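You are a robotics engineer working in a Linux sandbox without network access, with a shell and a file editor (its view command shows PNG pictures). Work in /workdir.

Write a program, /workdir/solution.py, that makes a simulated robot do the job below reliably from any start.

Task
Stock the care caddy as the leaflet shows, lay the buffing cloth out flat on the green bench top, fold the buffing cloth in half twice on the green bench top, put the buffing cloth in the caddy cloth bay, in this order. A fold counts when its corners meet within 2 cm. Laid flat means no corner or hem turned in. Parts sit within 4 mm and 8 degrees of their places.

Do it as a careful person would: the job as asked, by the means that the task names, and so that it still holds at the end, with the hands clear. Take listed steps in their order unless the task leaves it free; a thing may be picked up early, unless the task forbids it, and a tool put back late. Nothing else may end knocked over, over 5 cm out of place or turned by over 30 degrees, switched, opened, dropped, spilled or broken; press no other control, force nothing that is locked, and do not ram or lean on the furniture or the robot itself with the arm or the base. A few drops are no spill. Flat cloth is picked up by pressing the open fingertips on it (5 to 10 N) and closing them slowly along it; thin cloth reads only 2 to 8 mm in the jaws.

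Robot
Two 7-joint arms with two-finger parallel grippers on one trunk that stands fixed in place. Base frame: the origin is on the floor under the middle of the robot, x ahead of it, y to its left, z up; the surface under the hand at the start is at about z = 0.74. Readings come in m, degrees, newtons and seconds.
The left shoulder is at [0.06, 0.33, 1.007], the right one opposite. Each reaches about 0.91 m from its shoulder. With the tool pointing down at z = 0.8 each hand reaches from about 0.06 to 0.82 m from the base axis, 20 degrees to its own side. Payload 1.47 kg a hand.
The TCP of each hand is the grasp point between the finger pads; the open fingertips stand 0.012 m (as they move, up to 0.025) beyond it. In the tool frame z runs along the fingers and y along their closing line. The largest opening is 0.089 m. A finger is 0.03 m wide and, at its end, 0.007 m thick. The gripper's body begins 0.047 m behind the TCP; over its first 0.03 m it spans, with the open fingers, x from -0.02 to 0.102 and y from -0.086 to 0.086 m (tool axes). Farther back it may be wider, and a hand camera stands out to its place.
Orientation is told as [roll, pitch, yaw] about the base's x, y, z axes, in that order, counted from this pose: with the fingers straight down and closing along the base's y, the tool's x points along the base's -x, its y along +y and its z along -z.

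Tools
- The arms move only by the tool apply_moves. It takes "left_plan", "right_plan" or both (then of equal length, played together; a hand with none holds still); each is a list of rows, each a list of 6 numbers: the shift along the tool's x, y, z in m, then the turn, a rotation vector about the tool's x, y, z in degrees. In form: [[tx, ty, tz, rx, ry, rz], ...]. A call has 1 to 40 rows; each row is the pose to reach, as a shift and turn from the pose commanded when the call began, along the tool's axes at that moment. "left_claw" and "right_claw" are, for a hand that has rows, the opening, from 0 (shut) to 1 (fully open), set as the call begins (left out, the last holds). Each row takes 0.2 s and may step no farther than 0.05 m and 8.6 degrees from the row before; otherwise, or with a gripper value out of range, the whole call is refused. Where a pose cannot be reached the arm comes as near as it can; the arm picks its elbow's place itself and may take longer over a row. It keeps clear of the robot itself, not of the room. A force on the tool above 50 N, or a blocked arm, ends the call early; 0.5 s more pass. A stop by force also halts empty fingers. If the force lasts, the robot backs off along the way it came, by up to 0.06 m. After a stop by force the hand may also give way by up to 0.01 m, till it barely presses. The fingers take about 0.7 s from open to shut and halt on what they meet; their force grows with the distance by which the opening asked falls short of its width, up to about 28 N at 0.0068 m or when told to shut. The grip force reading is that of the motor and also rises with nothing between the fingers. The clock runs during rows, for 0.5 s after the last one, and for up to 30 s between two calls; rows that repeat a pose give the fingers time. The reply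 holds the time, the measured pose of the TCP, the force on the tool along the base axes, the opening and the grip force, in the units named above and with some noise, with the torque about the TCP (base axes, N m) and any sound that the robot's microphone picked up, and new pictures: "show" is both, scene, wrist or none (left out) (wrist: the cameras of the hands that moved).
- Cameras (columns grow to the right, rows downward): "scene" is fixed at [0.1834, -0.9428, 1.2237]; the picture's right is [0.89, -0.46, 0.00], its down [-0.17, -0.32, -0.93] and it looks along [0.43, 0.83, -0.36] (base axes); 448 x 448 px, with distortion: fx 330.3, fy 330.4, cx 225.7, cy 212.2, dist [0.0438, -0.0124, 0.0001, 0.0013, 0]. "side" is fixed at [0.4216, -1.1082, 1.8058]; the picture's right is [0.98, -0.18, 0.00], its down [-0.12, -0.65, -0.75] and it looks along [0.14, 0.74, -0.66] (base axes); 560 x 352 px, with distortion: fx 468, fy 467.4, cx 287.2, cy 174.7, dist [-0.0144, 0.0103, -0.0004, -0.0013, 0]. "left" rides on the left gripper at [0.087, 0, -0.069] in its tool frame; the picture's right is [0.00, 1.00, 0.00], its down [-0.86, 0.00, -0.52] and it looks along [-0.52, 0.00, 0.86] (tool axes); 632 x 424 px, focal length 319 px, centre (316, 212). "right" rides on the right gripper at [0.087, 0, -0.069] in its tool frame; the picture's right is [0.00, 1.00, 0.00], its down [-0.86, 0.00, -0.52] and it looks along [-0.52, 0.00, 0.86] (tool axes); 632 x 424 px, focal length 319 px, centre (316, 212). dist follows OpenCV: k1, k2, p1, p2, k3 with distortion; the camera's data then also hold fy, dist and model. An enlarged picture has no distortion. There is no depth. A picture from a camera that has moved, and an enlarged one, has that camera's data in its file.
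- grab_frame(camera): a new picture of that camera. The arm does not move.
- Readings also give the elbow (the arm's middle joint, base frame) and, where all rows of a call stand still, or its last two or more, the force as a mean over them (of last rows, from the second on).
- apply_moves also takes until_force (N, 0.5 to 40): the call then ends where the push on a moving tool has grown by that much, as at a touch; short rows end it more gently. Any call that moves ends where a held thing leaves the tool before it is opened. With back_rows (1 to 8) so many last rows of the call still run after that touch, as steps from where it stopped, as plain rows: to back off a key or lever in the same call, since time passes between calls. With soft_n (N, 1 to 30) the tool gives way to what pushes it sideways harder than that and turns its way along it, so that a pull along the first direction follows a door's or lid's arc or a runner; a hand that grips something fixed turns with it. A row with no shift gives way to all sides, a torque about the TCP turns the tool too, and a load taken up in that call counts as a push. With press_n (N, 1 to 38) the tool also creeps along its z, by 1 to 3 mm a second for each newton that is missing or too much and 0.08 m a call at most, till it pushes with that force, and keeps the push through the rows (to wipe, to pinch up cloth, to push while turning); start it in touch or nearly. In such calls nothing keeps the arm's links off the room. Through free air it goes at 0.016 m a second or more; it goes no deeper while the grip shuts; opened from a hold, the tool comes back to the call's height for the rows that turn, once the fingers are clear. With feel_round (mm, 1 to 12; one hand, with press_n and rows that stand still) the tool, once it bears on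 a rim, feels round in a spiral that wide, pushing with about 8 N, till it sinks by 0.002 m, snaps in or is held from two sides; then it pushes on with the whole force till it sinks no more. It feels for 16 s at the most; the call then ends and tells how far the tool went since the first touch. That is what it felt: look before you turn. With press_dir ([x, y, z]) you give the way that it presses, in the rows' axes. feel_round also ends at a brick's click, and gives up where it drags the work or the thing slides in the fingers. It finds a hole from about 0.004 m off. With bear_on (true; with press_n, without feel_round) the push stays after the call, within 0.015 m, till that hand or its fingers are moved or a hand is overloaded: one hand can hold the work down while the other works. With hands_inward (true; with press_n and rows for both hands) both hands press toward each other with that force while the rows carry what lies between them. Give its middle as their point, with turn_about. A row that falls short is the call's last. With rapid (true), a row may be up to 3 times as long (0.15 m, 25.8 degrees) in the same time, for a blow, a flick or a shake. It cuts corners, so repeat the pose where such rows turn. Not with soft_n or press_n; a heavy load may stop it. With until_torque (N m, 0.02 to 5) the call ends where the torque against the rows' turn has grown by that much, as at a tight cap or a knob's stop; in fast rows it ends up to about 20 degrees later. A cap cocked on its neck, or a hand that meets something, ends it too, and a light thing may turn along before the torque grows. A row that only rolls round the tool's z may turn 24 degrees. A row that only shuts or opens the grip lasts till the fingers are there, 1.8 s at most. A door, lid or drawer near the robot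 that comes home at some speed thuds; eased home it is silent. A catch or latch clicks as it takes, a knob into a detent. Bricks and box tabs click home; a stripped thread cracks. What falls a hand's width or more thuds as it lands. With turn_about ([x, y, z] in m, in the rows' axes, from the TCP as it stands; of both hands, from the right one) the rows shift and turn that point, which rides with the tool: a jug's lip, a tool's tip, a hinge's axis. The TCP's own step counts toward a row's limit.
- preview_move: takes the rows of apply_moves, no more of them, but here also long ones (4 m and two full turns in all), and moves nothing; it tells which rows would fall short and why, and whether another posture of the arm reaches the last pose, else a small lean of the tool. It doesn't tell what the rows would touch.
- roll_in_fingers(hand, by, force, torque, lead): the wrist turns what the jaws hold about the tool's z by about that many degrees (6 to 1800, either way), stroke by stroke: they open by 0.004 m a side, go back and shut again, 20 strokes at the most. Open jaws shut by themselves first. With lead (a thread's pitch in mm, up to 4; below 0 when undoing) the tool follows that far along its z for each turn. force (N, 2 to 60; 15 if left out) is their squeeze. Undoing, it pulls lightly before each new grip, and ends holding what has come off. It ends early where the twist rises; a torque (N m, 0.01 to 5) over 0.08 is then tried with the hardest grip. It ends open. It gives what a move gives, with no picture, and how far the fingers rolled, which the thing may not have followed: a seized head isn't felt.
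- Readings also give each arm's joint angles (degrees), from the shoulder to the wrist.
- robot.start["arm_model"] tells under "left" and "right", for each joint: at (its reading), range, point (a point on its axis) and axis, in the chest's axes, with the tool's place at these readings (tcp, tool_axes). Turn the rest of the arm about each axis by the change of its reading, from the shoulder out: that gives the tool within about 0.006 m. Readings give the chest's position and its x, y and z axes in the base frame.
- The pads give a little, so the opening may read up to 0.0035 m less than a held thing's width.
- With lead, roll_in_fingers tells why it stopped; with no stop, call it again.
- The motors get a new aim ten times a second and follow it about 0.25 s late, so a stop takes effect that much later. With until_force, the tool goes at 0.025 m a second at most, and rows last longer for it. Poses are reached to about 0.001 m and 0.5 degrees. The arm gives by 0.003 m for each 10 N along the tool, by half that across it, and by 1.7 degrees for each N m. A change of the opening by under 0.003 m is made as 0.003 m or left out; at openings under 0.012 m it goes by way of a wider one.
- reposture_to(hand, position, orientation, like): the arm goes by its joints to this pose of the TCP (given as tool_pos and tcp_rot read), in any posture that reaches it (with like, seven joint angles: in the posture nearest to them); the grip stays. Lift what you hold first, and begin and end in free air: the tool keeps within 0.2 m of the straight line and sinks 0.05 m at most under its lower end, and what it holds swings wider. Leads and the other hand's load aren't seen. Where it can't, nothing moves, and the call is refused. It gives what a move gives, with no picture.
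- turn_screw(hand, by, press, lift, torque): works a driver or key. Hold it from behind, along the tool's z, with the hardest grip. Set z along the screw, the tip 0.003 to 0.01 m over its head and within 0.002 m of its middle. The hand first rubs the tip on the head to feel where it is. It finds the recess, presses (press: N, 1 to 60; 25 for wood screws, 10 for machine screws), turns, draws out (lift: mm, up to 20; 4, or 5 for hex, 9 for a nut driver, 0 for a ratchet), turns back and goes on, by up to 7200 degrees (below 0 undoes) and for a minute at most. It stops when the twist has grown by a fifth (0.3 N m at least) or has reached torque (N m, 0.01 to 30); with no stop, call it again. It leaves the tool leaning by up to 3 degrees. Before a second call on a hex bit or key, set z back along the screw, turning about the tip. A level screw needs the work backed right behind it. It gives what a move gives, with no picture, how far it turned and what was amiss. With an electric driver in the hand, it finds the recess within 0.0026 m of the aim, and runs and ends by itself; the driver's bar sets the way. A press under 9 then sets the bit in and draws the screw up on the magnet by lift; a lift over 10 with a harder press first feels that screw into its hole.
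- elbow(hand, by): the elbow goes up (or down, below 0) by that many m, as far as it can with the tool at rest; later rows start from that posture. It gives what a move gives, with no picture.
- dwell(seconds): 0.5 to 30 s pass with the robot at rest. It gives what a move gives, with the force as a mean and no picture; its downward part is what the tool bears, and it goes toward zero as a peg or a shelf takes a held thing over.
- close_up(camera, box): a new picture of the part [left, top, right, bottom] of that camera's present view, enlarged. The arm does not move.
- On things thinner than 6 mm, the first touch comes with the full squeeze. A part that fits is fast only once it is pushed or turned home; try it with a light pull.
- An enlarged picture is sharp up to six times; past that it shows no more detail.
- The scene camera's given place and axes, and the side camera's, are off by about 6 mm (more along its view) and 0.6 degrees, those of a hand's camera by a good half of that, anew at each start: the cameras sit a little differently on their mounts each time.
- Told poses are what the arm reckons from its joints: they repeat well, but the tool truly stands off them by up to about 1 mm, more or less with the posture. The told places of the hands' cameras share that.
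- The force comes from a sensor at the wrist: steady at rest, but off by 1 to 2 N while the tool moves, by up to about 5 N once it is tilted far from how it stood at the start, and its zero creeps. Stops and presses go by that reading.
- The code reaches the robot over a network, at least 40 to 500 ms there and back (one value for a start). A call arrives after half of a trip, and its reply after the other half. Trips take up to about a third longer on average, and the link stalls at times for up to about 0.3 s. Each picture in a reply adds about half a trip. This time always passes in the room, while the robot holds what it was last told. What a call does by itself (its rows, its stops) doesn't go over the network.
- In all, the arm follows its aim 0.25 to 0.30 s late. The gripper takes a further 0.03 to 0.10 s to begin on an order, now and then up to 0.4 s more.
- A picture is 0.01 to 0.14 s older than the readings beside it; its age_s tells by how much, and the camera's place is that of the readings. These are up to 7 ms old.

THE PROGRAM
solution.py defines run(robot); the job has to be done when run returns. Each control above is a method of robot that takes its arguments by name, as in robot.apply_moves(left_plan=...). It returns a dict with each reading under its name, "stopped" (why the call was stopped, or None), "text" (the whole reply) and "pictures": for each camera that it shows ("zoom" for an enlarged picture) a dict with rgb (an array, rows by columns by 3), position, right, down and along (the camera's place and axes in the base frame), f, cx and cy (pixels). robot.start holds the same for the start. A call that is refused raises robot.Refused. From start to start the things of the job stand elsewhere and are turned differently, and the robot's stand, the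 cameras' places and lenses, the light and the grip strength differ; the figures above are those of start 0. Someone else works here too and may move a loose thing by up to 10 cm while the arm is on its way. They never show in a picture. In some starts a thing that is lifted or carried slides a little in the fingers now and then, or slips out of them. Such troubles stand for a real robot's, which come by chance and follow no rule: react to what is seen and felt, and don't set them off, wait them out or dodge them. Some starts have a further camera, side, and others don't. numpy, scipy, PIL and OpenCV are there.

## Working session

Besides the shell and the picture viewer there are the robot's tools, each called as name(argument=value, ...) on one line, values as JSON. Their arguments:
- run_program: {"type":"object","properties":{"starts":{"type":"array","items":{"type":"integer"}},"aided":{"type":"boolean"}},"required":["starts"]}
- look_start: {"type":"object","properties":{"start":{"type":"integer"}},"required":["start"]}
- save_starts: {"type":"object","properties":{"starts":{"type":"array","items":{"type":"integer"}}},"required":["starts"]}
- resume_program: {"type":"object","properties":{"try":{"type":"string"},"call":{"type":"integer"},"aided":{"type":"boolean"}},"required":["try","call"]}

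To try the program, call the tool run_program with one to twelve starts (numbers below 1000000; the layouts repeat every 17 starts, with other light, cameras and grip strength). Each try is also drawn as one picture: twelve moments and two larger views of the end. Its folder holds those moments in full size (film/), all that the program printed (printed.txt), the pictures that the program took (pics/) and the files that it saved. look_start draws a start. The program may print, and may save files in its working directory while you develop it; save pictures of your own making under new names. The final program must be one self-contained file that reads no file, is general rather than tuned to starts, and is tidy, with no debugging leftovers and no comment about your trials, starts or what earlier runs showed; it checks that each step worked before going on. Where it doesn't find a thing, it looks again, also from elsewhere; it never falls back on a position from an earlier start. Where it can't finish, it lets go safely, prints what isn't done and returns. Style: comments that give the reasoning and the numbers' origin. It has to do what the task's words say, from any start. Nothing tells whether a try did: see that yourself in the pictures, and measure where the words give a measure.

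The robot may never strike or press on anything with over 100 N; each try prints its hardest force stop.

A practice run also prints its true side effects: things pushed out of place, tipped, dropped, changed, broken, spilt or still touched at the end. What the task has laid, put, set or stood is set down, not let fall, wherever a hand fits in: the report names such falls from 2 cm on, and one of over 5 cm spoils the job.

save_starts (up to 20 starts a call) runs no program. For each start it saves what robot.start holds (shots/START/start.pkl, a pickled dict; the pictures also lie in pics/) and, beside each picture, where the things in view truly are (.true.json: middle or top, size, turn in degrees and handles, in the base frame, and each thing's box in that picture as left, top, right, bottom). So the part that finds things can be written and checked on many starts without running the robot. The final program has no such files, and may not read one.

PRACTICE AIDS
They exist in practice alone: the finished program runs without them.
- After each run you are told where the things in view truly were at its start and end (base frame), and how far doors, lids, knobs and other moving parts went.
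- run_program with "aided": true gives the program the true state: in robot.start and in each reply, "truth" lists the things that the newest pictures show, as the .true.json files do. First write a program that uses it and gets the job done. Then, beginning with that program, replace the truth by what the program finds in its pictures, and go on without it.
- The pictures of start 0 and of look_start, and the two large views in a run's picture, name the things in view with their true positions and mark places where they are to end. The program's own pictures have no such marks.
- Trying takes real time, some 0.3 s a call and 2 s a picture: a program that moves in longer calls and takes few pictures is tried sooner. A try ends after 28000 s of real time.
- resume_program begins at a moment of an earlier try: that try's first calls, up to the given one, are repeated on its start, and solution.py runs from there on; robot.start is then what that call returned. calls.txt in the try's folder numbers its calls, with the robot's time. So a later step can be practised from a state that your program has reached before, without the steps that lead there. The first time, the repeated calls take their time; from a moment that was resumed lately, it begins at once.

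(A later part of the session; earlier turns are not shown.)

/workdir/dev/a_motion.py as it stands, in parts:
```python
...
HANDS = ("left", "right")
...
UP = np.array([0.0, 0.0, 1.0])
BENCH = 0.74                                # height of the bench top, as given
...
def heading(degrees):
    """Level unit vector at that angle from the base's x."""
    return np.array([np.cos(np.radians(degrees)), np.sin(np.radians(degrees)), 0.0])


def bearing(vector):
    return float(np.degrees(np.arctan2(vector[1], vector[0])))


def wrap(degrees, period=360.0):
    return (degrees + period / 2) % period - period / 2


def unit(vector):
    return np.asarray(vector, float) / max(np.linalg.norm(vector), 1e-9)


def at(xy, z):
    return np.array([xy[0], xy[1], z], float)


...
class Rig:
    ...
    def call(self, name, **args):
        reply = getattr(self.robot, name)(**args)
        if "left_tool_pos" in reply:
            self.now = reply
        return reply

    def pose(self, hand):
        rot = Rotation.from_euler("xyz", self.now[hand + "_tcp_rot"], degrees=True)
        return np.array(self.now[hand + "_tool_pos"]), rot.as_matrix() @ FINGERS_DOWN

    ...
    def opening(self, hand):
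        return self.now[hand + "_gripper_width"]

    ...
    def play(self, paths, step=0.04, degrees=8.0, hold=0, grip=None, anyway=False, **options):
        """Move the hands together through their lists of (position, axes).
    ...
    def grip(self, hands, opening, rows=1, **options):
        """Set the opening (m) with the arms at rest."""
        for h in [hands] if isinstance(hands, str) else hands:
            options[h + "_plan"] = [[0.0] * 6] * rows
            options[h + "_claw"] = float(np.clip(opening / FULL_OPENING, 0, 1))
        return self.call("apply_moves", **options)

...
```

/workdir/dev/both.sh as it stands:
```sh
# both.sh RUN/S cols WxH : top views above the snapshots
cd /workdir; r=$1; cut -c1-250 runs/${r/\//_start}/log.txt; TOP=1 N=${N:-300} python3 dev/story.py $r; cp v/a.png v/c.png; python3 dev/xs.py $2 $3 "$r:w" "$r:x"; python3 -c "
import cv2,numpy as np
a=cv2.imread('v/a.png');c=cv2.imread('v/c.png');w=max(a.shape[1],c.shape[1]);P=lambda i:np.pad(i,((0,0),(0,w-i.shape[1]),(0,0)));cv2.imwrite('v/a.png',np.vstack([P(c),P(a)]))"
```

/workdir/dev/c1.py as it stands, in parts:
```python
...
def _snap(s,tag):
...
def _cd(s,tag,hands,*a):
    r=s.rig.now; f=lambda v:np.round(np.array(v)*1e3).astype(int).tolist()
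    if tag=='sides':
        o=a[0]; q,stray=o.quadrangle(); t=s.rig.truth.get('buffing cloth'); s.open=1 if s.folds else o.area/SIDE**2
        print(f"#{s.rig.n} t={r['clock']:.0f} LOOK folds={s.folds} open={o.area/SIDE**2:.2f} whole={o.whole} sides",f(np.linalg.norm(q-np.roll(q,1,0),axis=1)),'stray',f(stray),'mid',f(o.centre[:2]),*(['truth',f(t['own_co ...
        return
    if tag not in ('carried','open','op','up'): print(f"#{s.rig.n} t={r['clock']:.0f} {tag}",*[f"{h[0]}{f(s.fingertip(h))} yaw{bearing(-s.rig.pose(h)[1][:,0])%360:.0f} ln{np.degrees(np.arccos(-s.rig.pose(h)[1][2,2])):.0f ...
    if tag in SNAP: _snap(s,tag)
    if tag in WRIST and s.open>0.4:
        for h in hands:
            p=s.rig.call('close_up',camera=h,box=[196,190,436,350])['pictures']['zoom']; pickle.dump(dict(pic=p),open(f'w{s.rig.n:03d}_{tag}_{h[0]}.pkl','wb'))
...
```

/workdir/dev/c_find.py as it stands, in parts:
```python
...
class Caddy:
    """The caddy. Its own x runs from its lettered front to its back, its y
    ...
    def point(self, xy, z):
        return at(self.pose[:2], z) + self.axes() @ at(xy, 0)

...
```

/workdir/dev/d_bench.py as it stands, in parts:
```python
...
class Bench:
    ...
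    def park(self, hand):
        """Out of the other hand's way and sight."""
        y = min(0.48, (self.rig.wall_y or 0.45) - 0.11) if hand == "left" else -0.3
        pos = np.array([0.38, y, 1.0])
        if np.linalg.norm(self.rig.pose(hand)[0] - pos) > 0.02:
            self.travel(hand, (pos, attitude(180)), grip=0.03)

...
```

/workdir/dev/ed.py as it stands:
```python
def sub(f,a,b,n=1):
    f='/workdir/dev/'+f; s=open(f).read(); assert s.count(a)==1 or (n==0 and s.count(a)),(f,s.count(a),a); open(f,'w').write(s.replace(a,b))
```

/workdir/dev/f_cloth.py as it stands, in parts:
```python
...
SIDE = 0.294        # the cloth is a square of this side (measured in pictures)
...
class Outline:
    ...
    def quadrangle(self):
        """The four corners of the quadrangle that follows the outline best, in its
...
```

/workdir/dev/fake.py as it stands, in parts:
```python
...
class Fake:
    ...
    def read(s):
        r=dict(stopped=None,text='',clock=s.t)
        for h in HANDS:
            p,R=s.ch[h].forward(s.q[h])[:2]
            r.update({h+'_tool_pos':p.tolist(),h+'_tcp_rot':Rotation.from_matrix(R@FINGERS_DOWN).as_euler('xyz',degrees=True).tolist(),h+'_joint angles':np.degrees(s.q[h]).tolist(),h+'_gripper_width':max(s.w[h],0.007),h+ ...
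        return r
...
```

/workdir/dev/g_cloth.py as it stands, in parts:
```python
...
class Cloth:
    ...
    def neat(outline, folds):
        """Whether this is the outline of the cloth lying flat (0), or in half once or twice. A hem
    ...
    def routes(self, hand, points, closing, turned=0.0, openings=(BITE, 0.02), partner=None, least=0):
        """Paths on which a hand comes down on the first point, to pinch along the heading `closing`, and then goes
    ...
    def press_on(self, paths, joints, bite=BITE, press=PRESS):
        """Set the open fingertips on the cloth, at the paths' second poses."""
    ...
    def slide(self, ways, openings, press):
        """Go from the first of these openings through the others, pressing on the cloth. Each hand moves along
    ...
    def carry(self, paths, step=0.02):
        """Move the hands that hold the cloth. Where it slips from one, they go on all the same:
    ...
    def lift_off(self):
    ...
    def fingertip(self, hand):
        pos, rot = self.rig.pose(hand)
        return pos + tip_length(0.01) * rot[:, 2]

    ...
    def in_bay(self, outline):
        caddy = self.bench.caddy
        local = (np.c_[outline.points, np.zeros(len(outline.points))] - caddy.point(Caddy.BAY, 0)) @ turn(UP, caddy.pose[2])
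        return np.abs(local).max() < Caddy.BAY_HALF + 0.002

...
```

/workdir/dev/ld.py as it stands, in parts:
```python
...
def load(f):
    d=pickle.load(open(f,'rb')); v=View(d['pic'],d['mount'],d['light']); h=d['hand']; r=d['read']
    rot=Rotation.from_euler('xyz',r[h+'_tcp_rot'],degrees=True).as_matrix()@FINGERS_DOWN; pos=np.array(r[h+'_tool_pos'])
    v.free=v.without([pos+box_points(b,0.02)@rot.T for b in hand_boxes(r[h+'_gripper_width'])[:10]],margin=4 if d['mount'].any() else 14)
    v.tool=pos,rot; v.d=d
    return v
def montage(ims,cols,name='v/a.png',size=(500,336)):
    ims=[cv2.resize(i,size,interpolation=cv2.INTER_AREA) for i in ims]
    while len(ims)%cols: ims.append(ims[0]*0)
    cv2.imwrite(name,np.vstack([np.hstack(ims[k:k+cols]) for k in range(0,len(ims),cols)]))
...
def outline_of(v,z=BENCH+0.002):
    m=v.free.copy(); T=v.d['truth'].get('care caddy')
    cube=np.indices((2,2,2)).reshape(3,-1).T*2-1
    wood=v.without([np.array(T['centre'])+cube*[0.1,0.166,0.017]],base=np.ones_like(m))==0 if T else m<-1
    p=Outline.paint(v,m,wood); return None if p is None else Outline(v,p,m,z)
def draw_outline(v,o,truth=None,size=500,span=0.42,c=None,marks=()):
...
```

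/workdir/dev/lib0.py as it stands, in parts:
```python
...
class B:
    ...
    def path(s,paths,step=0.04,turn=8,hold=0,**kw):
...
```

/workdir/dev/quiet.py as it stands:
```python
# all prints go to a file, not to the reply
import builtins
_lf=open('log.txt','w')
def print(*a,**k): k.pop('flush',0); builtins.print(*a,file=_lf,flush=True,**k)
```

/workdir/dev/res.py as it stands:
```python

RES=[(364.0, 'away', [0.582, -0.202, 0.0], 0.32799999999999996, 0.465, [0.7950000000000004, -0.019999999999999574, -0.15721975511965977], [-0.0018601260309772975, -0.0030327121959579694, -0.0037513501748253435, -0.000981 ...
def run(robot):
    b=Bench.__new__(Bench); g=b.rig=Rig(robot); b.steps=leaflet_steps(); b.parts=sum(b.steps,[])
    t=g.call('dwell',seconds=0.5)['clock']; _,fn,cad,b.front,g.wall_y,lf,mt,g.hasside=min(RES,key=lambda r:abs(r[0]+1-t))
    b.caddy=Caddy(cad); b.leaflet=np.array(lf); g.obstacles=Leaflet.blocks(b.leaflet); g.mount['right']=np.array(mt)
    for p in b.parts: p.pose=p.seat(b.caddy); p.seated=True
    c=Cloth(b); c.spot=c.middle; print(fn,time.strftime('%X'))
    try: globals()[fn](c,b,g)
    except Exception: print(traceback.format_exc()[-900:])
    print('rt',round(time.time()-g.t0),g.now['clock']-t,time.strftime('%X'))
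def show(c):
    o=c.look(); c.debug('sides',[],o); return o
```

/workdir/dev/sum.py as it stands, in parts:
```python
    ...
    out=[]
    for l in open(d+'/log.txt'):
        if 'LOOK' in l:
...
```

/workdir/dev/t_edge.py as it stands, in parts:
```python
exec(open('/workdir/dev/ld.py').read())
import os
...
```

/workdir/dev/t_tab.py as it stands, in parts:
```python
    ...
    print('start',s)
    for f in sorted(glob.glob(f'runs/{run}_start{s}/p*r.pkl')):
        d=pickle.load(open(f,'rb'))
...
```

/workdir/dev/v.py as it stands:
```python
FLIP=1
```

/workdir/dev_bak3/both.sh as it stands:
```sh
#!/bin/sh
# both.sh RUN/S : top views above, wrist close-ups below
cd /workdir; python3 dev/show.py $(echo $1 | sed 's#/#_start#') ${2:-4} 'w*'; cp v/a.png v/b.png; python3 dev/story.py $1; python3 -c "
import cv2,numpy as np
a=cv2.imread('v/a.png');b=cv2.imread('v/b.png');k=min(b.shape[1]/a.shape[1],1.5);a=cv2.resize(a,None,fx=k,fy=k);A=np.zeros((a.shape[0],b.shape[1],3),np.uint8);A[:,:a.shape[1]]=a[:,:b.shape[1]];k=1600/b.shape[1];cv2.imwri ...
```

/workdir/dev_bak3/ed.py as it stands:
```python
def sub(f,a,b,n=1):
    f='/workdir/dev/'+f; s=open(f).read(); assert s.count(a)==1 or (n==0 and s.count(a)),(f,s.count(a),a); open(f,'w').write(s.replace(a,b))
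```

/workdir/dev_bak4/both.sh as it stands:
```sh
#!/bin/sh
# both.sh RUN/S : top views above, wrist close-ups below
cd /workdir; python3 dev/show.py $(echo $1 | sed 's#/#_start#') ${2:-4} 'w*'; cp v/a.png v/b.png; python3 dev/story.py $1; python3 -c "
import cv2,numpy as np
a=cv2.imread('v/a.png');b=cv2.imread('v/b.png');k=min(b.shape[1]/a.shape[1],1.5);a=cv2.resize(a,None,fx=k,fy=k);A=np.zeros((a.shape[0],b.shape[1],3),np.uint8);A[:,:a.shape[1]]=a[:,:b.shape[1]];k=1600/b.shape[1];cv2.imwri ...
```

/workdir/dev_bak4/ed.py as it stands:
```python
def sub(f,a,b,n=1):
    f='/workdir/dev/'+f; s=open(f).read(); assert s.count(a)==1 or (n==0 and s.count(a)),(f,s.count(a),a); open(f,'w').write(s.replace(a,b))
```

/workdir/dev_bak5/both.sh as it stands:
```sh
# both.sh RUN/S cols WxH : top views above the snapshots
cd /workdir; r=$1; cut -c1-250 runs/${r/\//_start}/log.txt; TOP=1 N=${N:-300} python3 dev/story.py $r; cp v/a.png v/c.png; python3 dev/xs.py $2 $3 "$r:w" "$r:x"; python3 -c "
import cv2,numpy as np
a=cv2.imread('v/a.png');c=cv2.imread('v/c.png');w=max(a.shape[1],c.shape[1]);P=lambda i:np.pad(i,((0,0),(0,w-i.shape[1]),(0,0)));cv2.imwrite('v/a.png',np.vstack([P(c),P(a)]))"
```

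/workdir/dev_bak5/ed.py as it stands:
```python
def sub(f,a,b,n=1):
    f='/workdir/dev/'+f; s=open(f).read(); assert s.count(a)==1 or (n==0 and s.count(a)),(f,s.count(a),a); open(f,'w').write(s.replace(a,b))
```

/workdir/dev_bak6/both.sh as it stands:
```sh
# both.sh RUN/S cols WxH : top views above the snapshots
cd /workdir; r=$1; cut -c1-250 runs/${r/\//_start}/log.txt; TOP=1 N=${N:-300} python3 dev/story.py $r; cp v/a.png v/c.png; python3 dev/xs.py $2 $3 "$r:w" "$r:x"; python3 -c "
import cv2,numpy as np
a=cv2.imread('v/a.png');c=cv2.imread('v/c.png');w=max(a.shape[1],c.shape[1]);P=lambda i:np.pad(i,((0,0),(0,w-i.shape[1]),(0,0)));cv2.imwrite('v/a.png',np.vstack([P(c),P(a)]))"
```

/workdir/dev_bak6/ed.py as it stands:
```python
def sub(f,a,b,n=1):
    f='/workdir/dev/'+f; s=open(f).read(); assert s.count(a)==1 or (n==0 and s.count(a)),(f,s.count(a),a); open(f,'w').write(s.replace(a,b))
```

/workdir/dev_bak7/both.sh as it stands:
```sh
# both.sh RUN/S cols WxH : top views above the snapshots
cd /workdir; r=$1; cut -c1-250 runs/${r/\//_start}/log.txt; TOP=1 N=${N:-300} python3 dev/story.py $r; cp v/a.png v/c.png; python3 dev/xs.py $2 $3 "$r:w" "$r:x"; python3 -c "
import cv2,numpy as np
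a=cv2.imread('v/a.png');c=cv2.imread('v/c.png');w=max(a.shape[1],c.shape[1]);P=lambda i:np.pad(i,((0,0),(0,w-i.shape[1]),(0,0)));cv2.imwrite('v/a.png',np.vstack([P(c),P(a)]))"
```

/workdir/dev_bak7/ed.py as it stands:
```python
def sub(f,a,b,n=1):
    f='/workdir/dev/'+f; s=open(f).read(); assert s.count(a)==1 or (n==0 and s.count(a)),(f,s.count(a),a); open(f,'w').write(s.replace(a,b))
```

```bash
cd /workdir && bash dev/both.sh 049/2 6 330x220
```

```text
away 02:40:03
#5 t=368 LOOK folds=2 open=0.25 whole=True sides [151, 148, 148, 148] stray 9 mid [554, 62] truth [[655, 43, 741], [655, 44, 748], [654, 52, 745], [647, 50, 753]] 0.27 0.76
270.0 left
p [[655, 43, 741], [655, 44, 748], [654, 52, 745], [647, 50, 753]] [0.048] [[519.0, 106.0, 742.0]]
shut [[657, 37, 741], [657, 37, 748], [656, 46, 745], [649, 45, 752]] [0.0084] [[534.0, 88.0, 744.0]]
c2 [[659, 27, 741], [659, 28, 748], [658, 37, 745], [650, 39, 748]] [] []
c3 [[611, 84, 765], [618, 64, 764], [636, 41, 778], [638, 22, 798]] [0.0036] [[574.0, 32.0, 899.0]]
c4 [[624, 24, 764], [628, 3, 764], [642, -9, 779], [646, -29, 798]] [] []
c5 [[633, -12, 771], [635, -26, 771], [641, -41, 775], [640, -72, 747]] [0.0036] [[582.0, -140.0, 782.0]]
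c6 [[639, -40, 778], [640, -43, 751], [646, -58, 747], [643, -79, 747]] [0.0036] [[590.0, -169.0, 763.0]]
op [[639, -39, 778], [640, -43, 751], [646, -58, 747], [643, -79, 747]] [0.0248] [[590.0, -169.0, 764.0]]
on [[641, -47, 748], [643, -48, 747], [646, -60, 747], [643, -79, 747]] [0.0244] [[592.0, -212.0, 769.0]]
#44 t=412 LOOK folds=2 open=0.24 whole=True sides [127, 148, 149, 161] stray 13 mid [590, -134] truth [[641, -47, 748], [643, -47, 747], [646, -60, 747], [643, -79, 747]] 0.26 0.771
False True
rt 82 46.80000000000001 02:41:24
2
```

View /workdir/v/a.png

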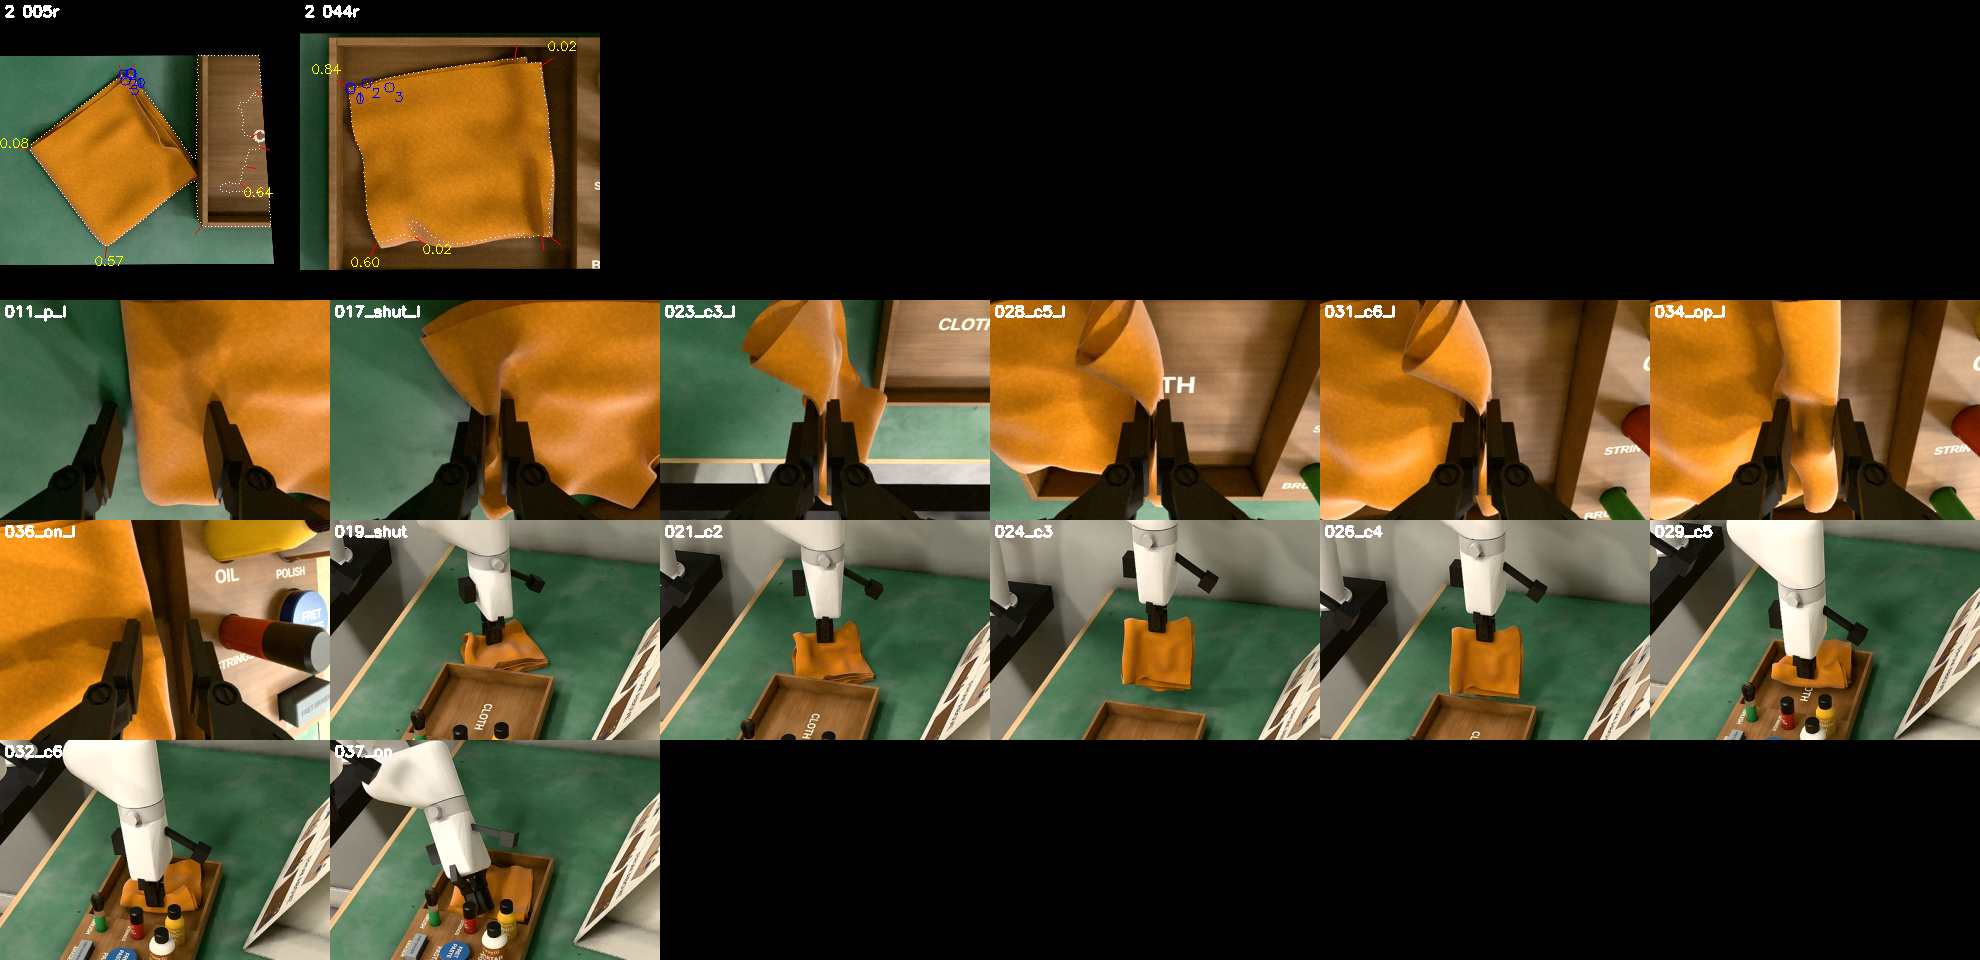

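```bash
cd /workdir && cat > dev/x21.py <<'EOF'
def wr(c,tag,hands=HANDS,box=(106,100,526,424),snap=True):
    g=c.rig
    for h in hands:
        p=g.call('close_up',camera=h,box=list(box))['pictures']['zoom']; pickle.dump(dict(pic=p),open(f'w{g.n:03d}_{tag}_{h[0]}.pkl','wb'))
    t=g.truth['buffing cloth']; print(tag,np.round(np.array(t['own_corners'])*1e3).astype(int).tolist(),[g.opening(h) for h in hands],[np.round(c.fingertip(h)*1e3).tolist() for h in hands])
    if snap: _snap(c,tag)
SNAP=()
def away(c,b,g):
    face,taken,flip,press,gap=[V.get(k,d) for k,d in dict(face=120,taken=0.04,flip=1,press=5,gap=0.008).items()]; print(V)
    c.folds=2; c.spot=np.array(V.get('spot',[0.554,0.062,BENCH])); o=show(c); q=o.quadrangle()[0]; m=(q+np.roll(q,1,0))/2; b.park('right')
    i=np.argmax((m-o.centre)@heading(face)); out=unit(np.cross(q[i]-q[i-1],UP)); bite=taken+gap
    s=at(m[i]-taken*out,BENCH); p=s+bite/2*out; T=b.caddy.point(Caddy.BAY,Caddy.BAY_FLOOR); L=SIDE/2-taken
    for way,h in itertools.product(np.degrees(b.caddy.pose[2])+np.array((270,180,0) if flip else (180,0,270)),HANDS[::-1]):
        w=heading(way); e=T+(SIDE/4-taken)*w
        pts=[p,at(s-0.04*out,BENCH+0.06),at(s-0.07*out,BENCH+L+0.055),at(e-(L+0.03)*w,BENCH+L+0.055),e-0.03*w+0.035*UP,e+0.014*UP,e+(taken+0.005)*w+0.012*UP]
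        plan=c.plan({h:c.routes(h,pts,bearing(out),wrap(way-bearing(out)+180*flip))})
        if plan: break
    print(way,h); P=plan[0][h]; c.press_on(*plan,bite=bite,press=press)
    ops=np.linspace(bite,0,int(bite/0.012)+1); k=len(ops)//2
    c.slide({h:-out},ops[:k+1],press); wr(c,'s',[h],snap=False); c.slide({h:-out},ops[k:],press); g.grip(h,0,rows=4,press_n=press); wr(c,'shut',[h],snap=False)
    for i in range(2,7):
        c.carry({h:[P[i]]})
        if i in (3,6): wr(c,f'c{i}',[h],snap=False)
    g.grip(h,0.025,rows=3)
    g.play({h:P[-1:]},step=0.01,anyway=True); wr(c,'on',[h],snap=False)
    c.lift_off(); c.spot=T; o=show(c); print(c.neat(o,2),c.in_bay(o))
EOF
cat > vv.sh <<'EOF'
#!/bin/sh
echo "V=dict($2)" > /workdir/dev/v.py; cd /workdir; ./mk.sh quiet.py r1.py c1.py res.py v.py $1 >/dev/null
EOF
chmod +x vv.sh; ./vv.sh x21.py "taken=0.022,press=8"
cat > dev/rows.py <<'EOF'
# rows.py RUN/S ... : per run one row of close-ups/snapshots and the last top view
exec(open('/workdir/dev/ld.py').read())
import os
rows=[]; W,H=map(int,os.environ.get('S','300x200').split('x'))
for spec in sys.argv[1:]:
    run=glob.glob('runs/'+(spec.replace('/','_start') if '/' in spec else spec+'_*'))[0]; row=[]; first=not os.environ.get('FIRST')
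    for f in sorted(glob.glob(run+'/[wx]*.pkl')+glob.glob(run+'/p*r.pkl'),key=lambda f:int(os.path.basename(f)[1:4])):
        b=os.path.basename(f)
        if b[0]=='p':
            v=load(f)
            if v.f<345: continue
            if first: first=False; continue
            o=outline_of(v); im=draw_outline(v,o,v.d['truth'].get('buffing cloth',{}).get('own_corners'),size=H,span=max(0.21,np.ptp(o.points,axis=0).max()+0.04)); im=np.hstack([im,np.zeros((H,W-H,3),np.uint8)])
        else: im=cv2.resize(pickle.load(open(f,'rb'))['pic']['rgb'][:,:,::-1],(W,H),interpolation=cv2.INTER_AREA)
        cv2.putText(im,spec+' '+b[1:-4],(4,16),0,0.5,(255,255,255),2); row.append(im)
    n=1980//W; rows+=[row[k:k+n] for k in range(0,len(row),n)]
    print(spec,''.join(l[:230].rstrip()+'\n' for l in list(open(run+'/log.txt'))[1:] if not l.startswith('rt')))
n=max(map(len,rows)); montage([x for r in rows for x in r+[r[0]*0]*(n-len(r))],n,size=(W,H))
EOF
```

```text
(no output)
```

resume_program(try="043_start2", call=246, aided=true)

```text
start 2: the program ran to its end; ended at 407 s after 32 calls; force stops 0; side effects: none; picture: runs/050_start2/film.png
truly, at the start (base frame, m): guitar polish bottle middle [0.354, -0.129, 0.796], turned 0.0 degrees; lemon oil bottle middle [0.486, 0.029, 0.789], turned -49.0 degrees; fret paste tin middle [0.429, -0.204, 0.753], turned -172.0 degrees; string cleaner stick middle [0.405, -0.314, 0.78], turned -56.0 degrees; fret eraser middle [0.359, 0.0, 0.754], turned -66.0 degrees; dusting brush middle [0.546, 0.051, 0.79], turned -124.0 degrees; buffing cloth middle [0.515, 0.221, 0.758], its own corners [[0.478, 0.229, 0.741], [0.504, 0.122, 0.741], [0.451, 0.195, 0.745], [0.596, 0.329, 0.741]], 23% lying open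; green bench top top [0.727, 0.035, 0.74], turned 90.0 degrees; caddy cloth bay top [0.582, -0.136, 0.746], turned 90.0 degrees; care caddy middle [0.582, -0.202, 0.757], turned -90.0 degrees
truly, at the end (base frame, m): guitar polish bottle middle [0.648, -0.329, 0.804], turned -5.0 degrees; lemon oil bottle middle [0.649, -0.261, 0.797], turned 7.0 degrees; fret paste tin middle [0.582, -0.329, 0.775], turned -93.0 degrees; string cleaner stick middle [0.586, -0.261, 0.788], turned -54.0 degrees; fret eraser middle [0.516, -0.328, 0.774], turned -90.0 degrees; dusting brush middle [0.521, -0.259, 0.798], turned -124.0 degrees; buffing cloth middle [0.593, -0.134, 0.753], its own corners [[0.66, -0.044, 0.749], [0.659, -0.043, 0.747], [0.664, -0.078, 0.747], [0.651, -0.091, 0.747]], 28% lying open; green bench top top [0.727, 0.035, 0.74], turned 90.0 degrees; caddy cloth bay top [0.582, -0.136, 0.746], turned 90.0 degrees; care caddy middle [0.582, -0.202, 0.757], turned -90.0 degrees
```

```bash
cd /workdir && ./vv.sh x21.py "taken=0.065,press=10"
```

```text
(no output)
```

resume_program(try="043_start2", call=246, aided=true)

```text
start 2: the program ran to its end; ended at 412 s after 36 calls; force stops 0; side effects: none; picture: runs/051_start2/film.png
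truly, at the start (base frame, m): guitar polish bottle middle [0.354, -0.129, 0.796], turned 0.0 degrees; lemon oil bottle middle [0.486, 0.029, 0.789], turned -49.0 degrees; fret paste tin middle [0.429, -0.204, 0.753], turned -172.0 degrees; string cleaner stick middle [0.405, -0.314, 0.78], turned -56.0 degrees; fret eraser middle [0.359, 0.0, 0.754], turned -66.0 degrees; dusting brush middle [0.546, 0.051, 0.79], turned -124.0 degrees; buffing cloth middle [0.515, 0.221, 0.758], its own corners [[0.478, 0.229, 0.741], [0.504, 0.122, 0.741], [0.451, 0.195, 0.745], [0.596, 0.329, 0.741]], 23% lying open; green bench top top [0.727, 0.035, 0.74], turned 90.0 degrees; caddy cloth bay top [0.582, -0.136, 0.746], turned 90.0 degrees; care caddy middle [0.582, -0.202, 0.757], turned -90.0 degrees
truly, at the end (base frame, m): guitar polish bottle middle [0.648, -0.33, 0.804], turned -5.0 degrees; lemon oil bottle middle [0.649, -0.261, 0.797], turned 7.0 degrees; fret paste tin middle [0.582, -0.329, 0.775], turned -93.0 degrees; string cleaner stick middle [0.586, -0.261, 0.788], turned -54.0 degrees; fret eraser middle [0.516, -0.329, 0.774], turned -90.0 degrees; dusting brush middle [0.521, -0.259, 0.798], turned -124.0 degrees; buffing cloth middle [0.585, -0.153, 0.753], its own corners [[0.643, -0.07, 0.758], [0.649, -0.079, 0.747], [0.651, -0.087, 0.75], [0.649, -0.119, 0.747]], 25% lying open; green bench top top [0.727, 0.035, 0.74], turned 90.0 degrees; caddy cloth bay top [0.582, -0.136, 0.746], turned 90.0 degrees; care caddy middle [0.582, -0.202, 0.757], turned -90.0 degrees
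```

```bash
cd /workdir && python3 dev/rows.py 050 051
```

```text
050 {'taken': 0.022, 'press': 8}
#5 t=368 LOOK folds=2 open=0.25 whole=True sides [151, 148, 148, 148] stray 9 mid [554, 62] truth [[655, 43, 741], [655, 44, 748], [654, 52, 745], [647, 50, 753]] 0.27 0.76
270.0 left
s [[654, 44, 741], [655, 45, 748], [653, 54, 745], [646, 51, 754]] [0.0139] [[518.0, 107.0, 744.0]]
shut [[660, 38, 742], [660, 39, 749], [658, 59, 744], [652, 59, 750]] [0.0036] [[523.0, 102.0, 744.0]]
c3 [[639, 52, 770], [635, 43, 770], [645, 38, 799], [638, 35, 807]] [0.0032] [[564.0, 46.0, 921.0]]
c6 [[661, -43, 757], [660, -43, 754], [664, -78, 747], [651, -92, 747]] [0.0032] [[589.0, -187.0, 762.0]]
on [[660, -43, 749], [659, -43, 747], [664, -78, 747], [651, -92, 747]] [0.0248] [[593.0, -212.0, 769.0]]
#32 t=406 LOOK folds=2 open=0.27 whole=True sides [147, 157, 149, 164] stray 7 mid [590, -125] truth [[660, -44, 749], [659, -43, 747], [664, -78, 747], [651, -91, 747]] 0.28 0.779
False True

051 {'taken': 0.065, 'press': 10}
#5 t=368 LOOK folds=2 open=0.25 whole=True sides [151, 148, 148, 148] stray 9 mid [554, 62] truth [[655, 43, 741], [655, 44, 748], [654, 52, 745], [647, 50, 753]] 0.27 0.76
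270.0 left
s [[650, 50, 741], [651, 51, 748], [649, 59, 745], [643, 56, 751]] [0.0379] [[538.0, 81.0, 740.0]]
shut [[658, 45, 741], [659, 45, 747], [658, 54, 745], [652, 48, 750]] [0.0103] [[551.0, 67.0, 743.0]]
c3 [[656, 21, 782], [660, 5, 786], [667, 1, 801], [661, -11, 807]] [0.01] [[590.0, 12.0, 877.0]]
c6 [[649, -58, 747], [656, -67, 747], [658, -88, 747], [650, -118, 747]] [0.01] [[582.0, -145.0, 760.0]]
on [[643, -71, 758], [649, -79, 747], [651, -87, 750], [649, -119, 747]] [0.0248] [[592.0, -212.0, 770.0]]
#36 t=412 LOOK folds=2 open=0.24 whole=True sides [143, 138, 147, 149] stray 7 mid [584, -148] truth [[643, -70, 758], [649, -79, 747], [651, -87, 750], [649, -119, 747]] 0.25 0.774
True True
```

View /workdir/v/a.png

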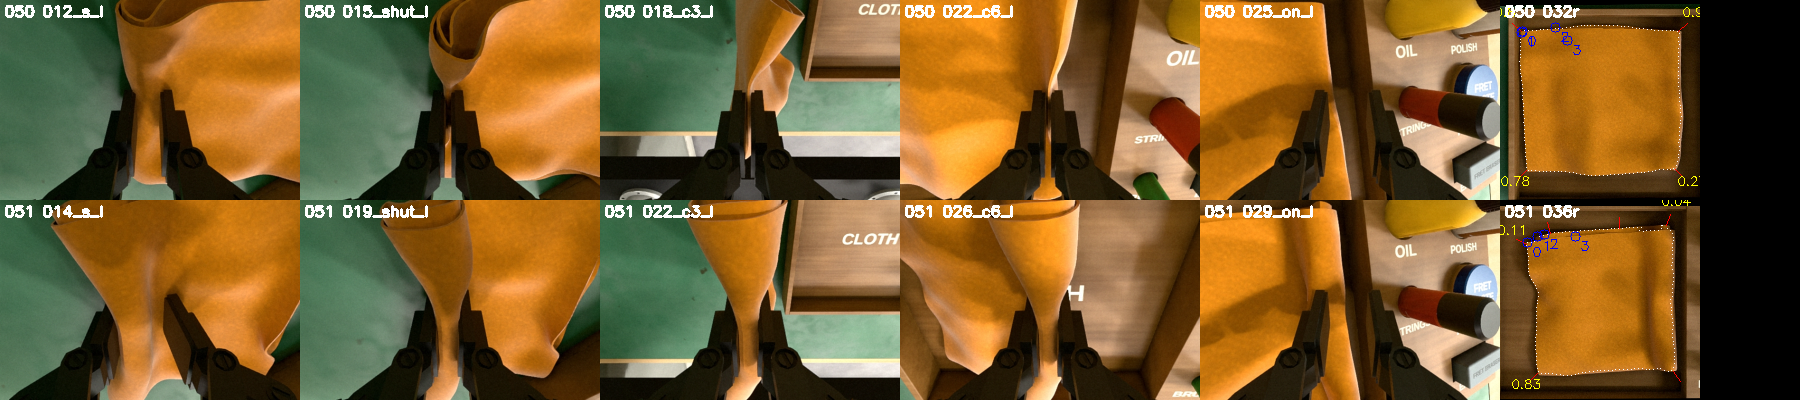

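```bash
cd /workdir && python3 - <<'EOF'
exec(open('/workdir/dev/ed.py').read())
sub('x21.py',"pts=[p,at(s-0.04*out,BENCH+0.06),at(s-0.07*out,BENCH+L+0.055),","pts=[p,at(s-0.02*out,BENCH+0.06),at(s-0.05*out,BENCH+L+0.055),")
sub('x21.py',"e+0.014*UP,e+(taken+0.005)*w+0.012*UP]","e+0.012*UP,e+0.03*w]")
sub('x21.py',"""    g.grip(h,0.025,rows=3)
    g.play({h:P[-1:]},step=0.01,anyway=True); wr(c,'on',[h],snap=False)""","""    g.grip(h,0,rows=5,press_n=5); c.slide({h:w},np.linspace(0.01,bite,5),5); wr(c,'on',[h],snap=False)""")
sub('x21.py',"wr(c,'s',[h],snap=False); ","")
EOF
./vv.sh x21.py "taken=0.06,press=10,flip=0"
```

```text
(no output)
```

resume_program(try="043_start2", call=246, aided=true)

```text
start 2: the program ran to its end; ended at 409 s after 35 calls; force stops 0; side effects: none; picture: runs/052_start2/film.png
truly, at the start (base frame, m): guitar polish bottle middle [0.354, -0.129, 0.796], turned 0.0 degrees; lemon oil bottle middle [0.486, 0.029, 0.789], turned -49.0 degrees; fret paste tin middle [0.429, -0.204, 0.753], turned -172.0 degrees; string cleaner stick middle [0.405, -0.314, 0.78], turned -56.0 degrees; fret eraser middle [0.359, 0.0, 0.754], turned -66.0 degrees; dusting brush middle [0.546, 0.051, 0.79], turned -124.0 degrees; buffing cloth middle [0.515, 0.221, 0.758], its own corners [[0.478, 0.229, 0.741], [0.504, 0.122, 0.741], [0.451, 0.195, 0.745], [0.596, 0.329, 0.741]], 23% lying open; green bench top top [0.727, 0.035, 0.74], turned 90.0 degrees; caddy cloth bay top [0.582, -0.136, 0.746], turned 90.0 degrees; care caddy middle [0.582, -0.202, 0.757], turned -90.0 degrees
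truly, at the end (base frame, m): guitar polish bottle middle [0.648, -0.329, 0.804], turned -5.0 degrees; lemon oil bottle middle [0.649, -0.261, 0.797], turned 7.0 degrees; fret paste tin middle [0.582, -0.329, 0.775], turned -93.0 degrees; string cleaner stick middle [0.586, -0.261, 0.788], turned -54.0 degrees; fret eraser middle [0.516, -0.328, 0.774], turned -90.0 degrees; dusting brush middle [0.521, -0.259, 0.798], turned -124.0 degrees; buffing cloth middle [0.594, -0.136, 0.754], its own corners [[0.669, -0.088, 0.747], [0.675, -0.087, 0.756], [0.668, -0.071, 0.749], [0.666, -0.075, 0.753]], 23% lying open; green bench top top [0.727, 0.035, 0.74], turned 90.0 degrees; caddy cloth bay top [0.582, -0.136, 0.746], turned 90.0 degrees; care caddy middle [0.582, -0.202, 0.757], turned -90.0 degrees
```

```bash
cd /workdir && ./vv.sh x21.py "taken=0.072,press=10,flip=0,gap=-0.012"
```

```text
(no output)
```

resume_program(try="043_start2", call=246, aided=true)

```text
start 2: the program ran to its end; ended at 412 s after 35 calls; force stops 0; side effects: none; picture: runs/053_start2/film.png
truly, at the start (base frame, m): guitar polish bottle middle [0.354, -0.129, 0.796], turned 0.0 degrees; lemon oil bottle middle [0.486, 0.029, 0.789], turned -49.0 degrees; fret paste tin middle [0.429, -0.204, 0.753], turned -172.0 degrees; string cleaner stick middle [0.405, -0.314, 0.78], turned -56.0 degrees; fret eraser middle [0.359, 0.0, 0.754], turned -66.0 degrees; dusting brush middle [0.546, 0.051, 0.79], turned -124.0 degrees; buffing cloth middle [0.515, 0.221, 0.758], its own corners [[0.478, 0.229, 0.741], [0.504, 0.122, 0.741], [0.451, 0.195, 0.745], [0.596, 0.329, 0.741]], 23% lying open; green bench top top [0.727, 0.035, 0.74], turned 90.0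 degrees; caddy cloth bay top [0.582, -0.136, 0.746], turned 90.0 degrees; care caddy middle [0.582, -0.202, 0.757], turned -90.0 degrees
truly, at the end (base frame, m): guitar polish bottle middle [0.648, -0.329, 0.804], turned -5.0 degrees; lemon oil bottle middle [0.649, -0.261, 0.797], turned 7.0 degrees; fret paste tin middle [0.582, -0.329, 0.775], turned -93.0 degrees; string cleaner stick middle [0.586, -0.261, 0.788], turned -54.0 degrees; fret eraser middle [0.516, -0.328, 0.774], turned -90.0 degrees; dusting brush middle [0.521, -0.259, 0.798], turned -124.0 degrees; buffing cloth middle [0.589, -0.135, 0.753], its own corners [[0.655, -0.068, 0.751], [0.639, -0.074, 0.759], [0.649, -0.069, 0.775], [0.646, -0.073, 0.778]], 25% lying open; green bench top top [0.727, 0.035, 0.74], turned 90.0 degrees; caddy cloth bay top [0.582, -0.136, 0.746], turned 90.0 degrees; care caddy middle [0.582, -0.202, 0.757], turned -90.0 degrees
```

```bash
cd /workdir && S=360x240 python3 dev/rows.py 052 053
```

```text
052 {'taken': 0.06, 'press': 10, 'flip': 0}
#5 t=368 LOOK folds=2 open=0.25 whole=True sides [151, 148, 148, 148] stray 9 mid [554, 62] truth [[655, 43, 741], [655, 44, 748], [654, 52, 745], [647, 50, 753]] 0.27 0.76
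180.0 right
shut [[655, 32, 741], [655, 33, 748], [655, 41, 745], [648, 38, 750]] [0.0065] [[546.0, 77.0, 744.0]]
c3 [[568, 83, 767], [582, 81, 771], [585, 90, 783], [589, 86, 789]] [0.0053] [[575.0, 32.0, 882.0]]
c6 [[669, -88, 747], [675, -87, 757], [666, -73, 749], [665, -77, 753]] [0.0053] [[568.0, -136.0, 758.0]]
on [[669, -88, 747], [675, -87, 756], [668, -71, 750], [667, -75, 753]] [0.0688] [[541.0, -136.0, 744.0]]
#35 t=409 LOOK folds=2 open=0.21 whole=True sides [142, 105, 156, 140] stray 11 mid [601, -134] truth [[669, -88, 747], [675, -87, 756], [668, -71, 749], [666, -75, 753]] 0.23 0.777
False True

053 {'taken': 0.072, 'press': 10, 'flip': 0, 'gap': -0.012}
#5 t=368 LOOK folds=2 open=0.25 whole=True sides [151, 148, 148, 148] stray 9 mid [554, 62] truth [[655, 43, 741], [655, 44, 748], [654, 52, 745], [647, 50, 753]] 0.27 0.76
180.0 right
shut [[663, 42, 741], [663, 42, 748], [659, 50, 746], [652, 47, 752]] [0.01] [[554.0, 66.0, 745.0]]
c3 [[577, 80, 766], [587, 80, 772], [599, 86, 789], [610, 84, 798]] [0.0092] [[581.0, 22.0, 870.0]]
c6 [[649, -70, 751], [646, -85, 752], [659, -74, 762], [657, -78, 769]] [0.0092] [[580.0, -136.0, 759.0]]
on [[653, -68, 751], [640, -76, 758], [652, -69, 774], [651, -74, 778]] [0.0607] [[558.0, -137.0, 747.0]]
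#35 t=412 LOOK folds=2 open=0.23 whole=True sides [144, 156, 152, 123] stray 10 mid [589, -139] truth [[655, -68, 751], [639, -74, 759], [649, -69, 775], [646, -73, 778]] 0.25 0.778
False True
```

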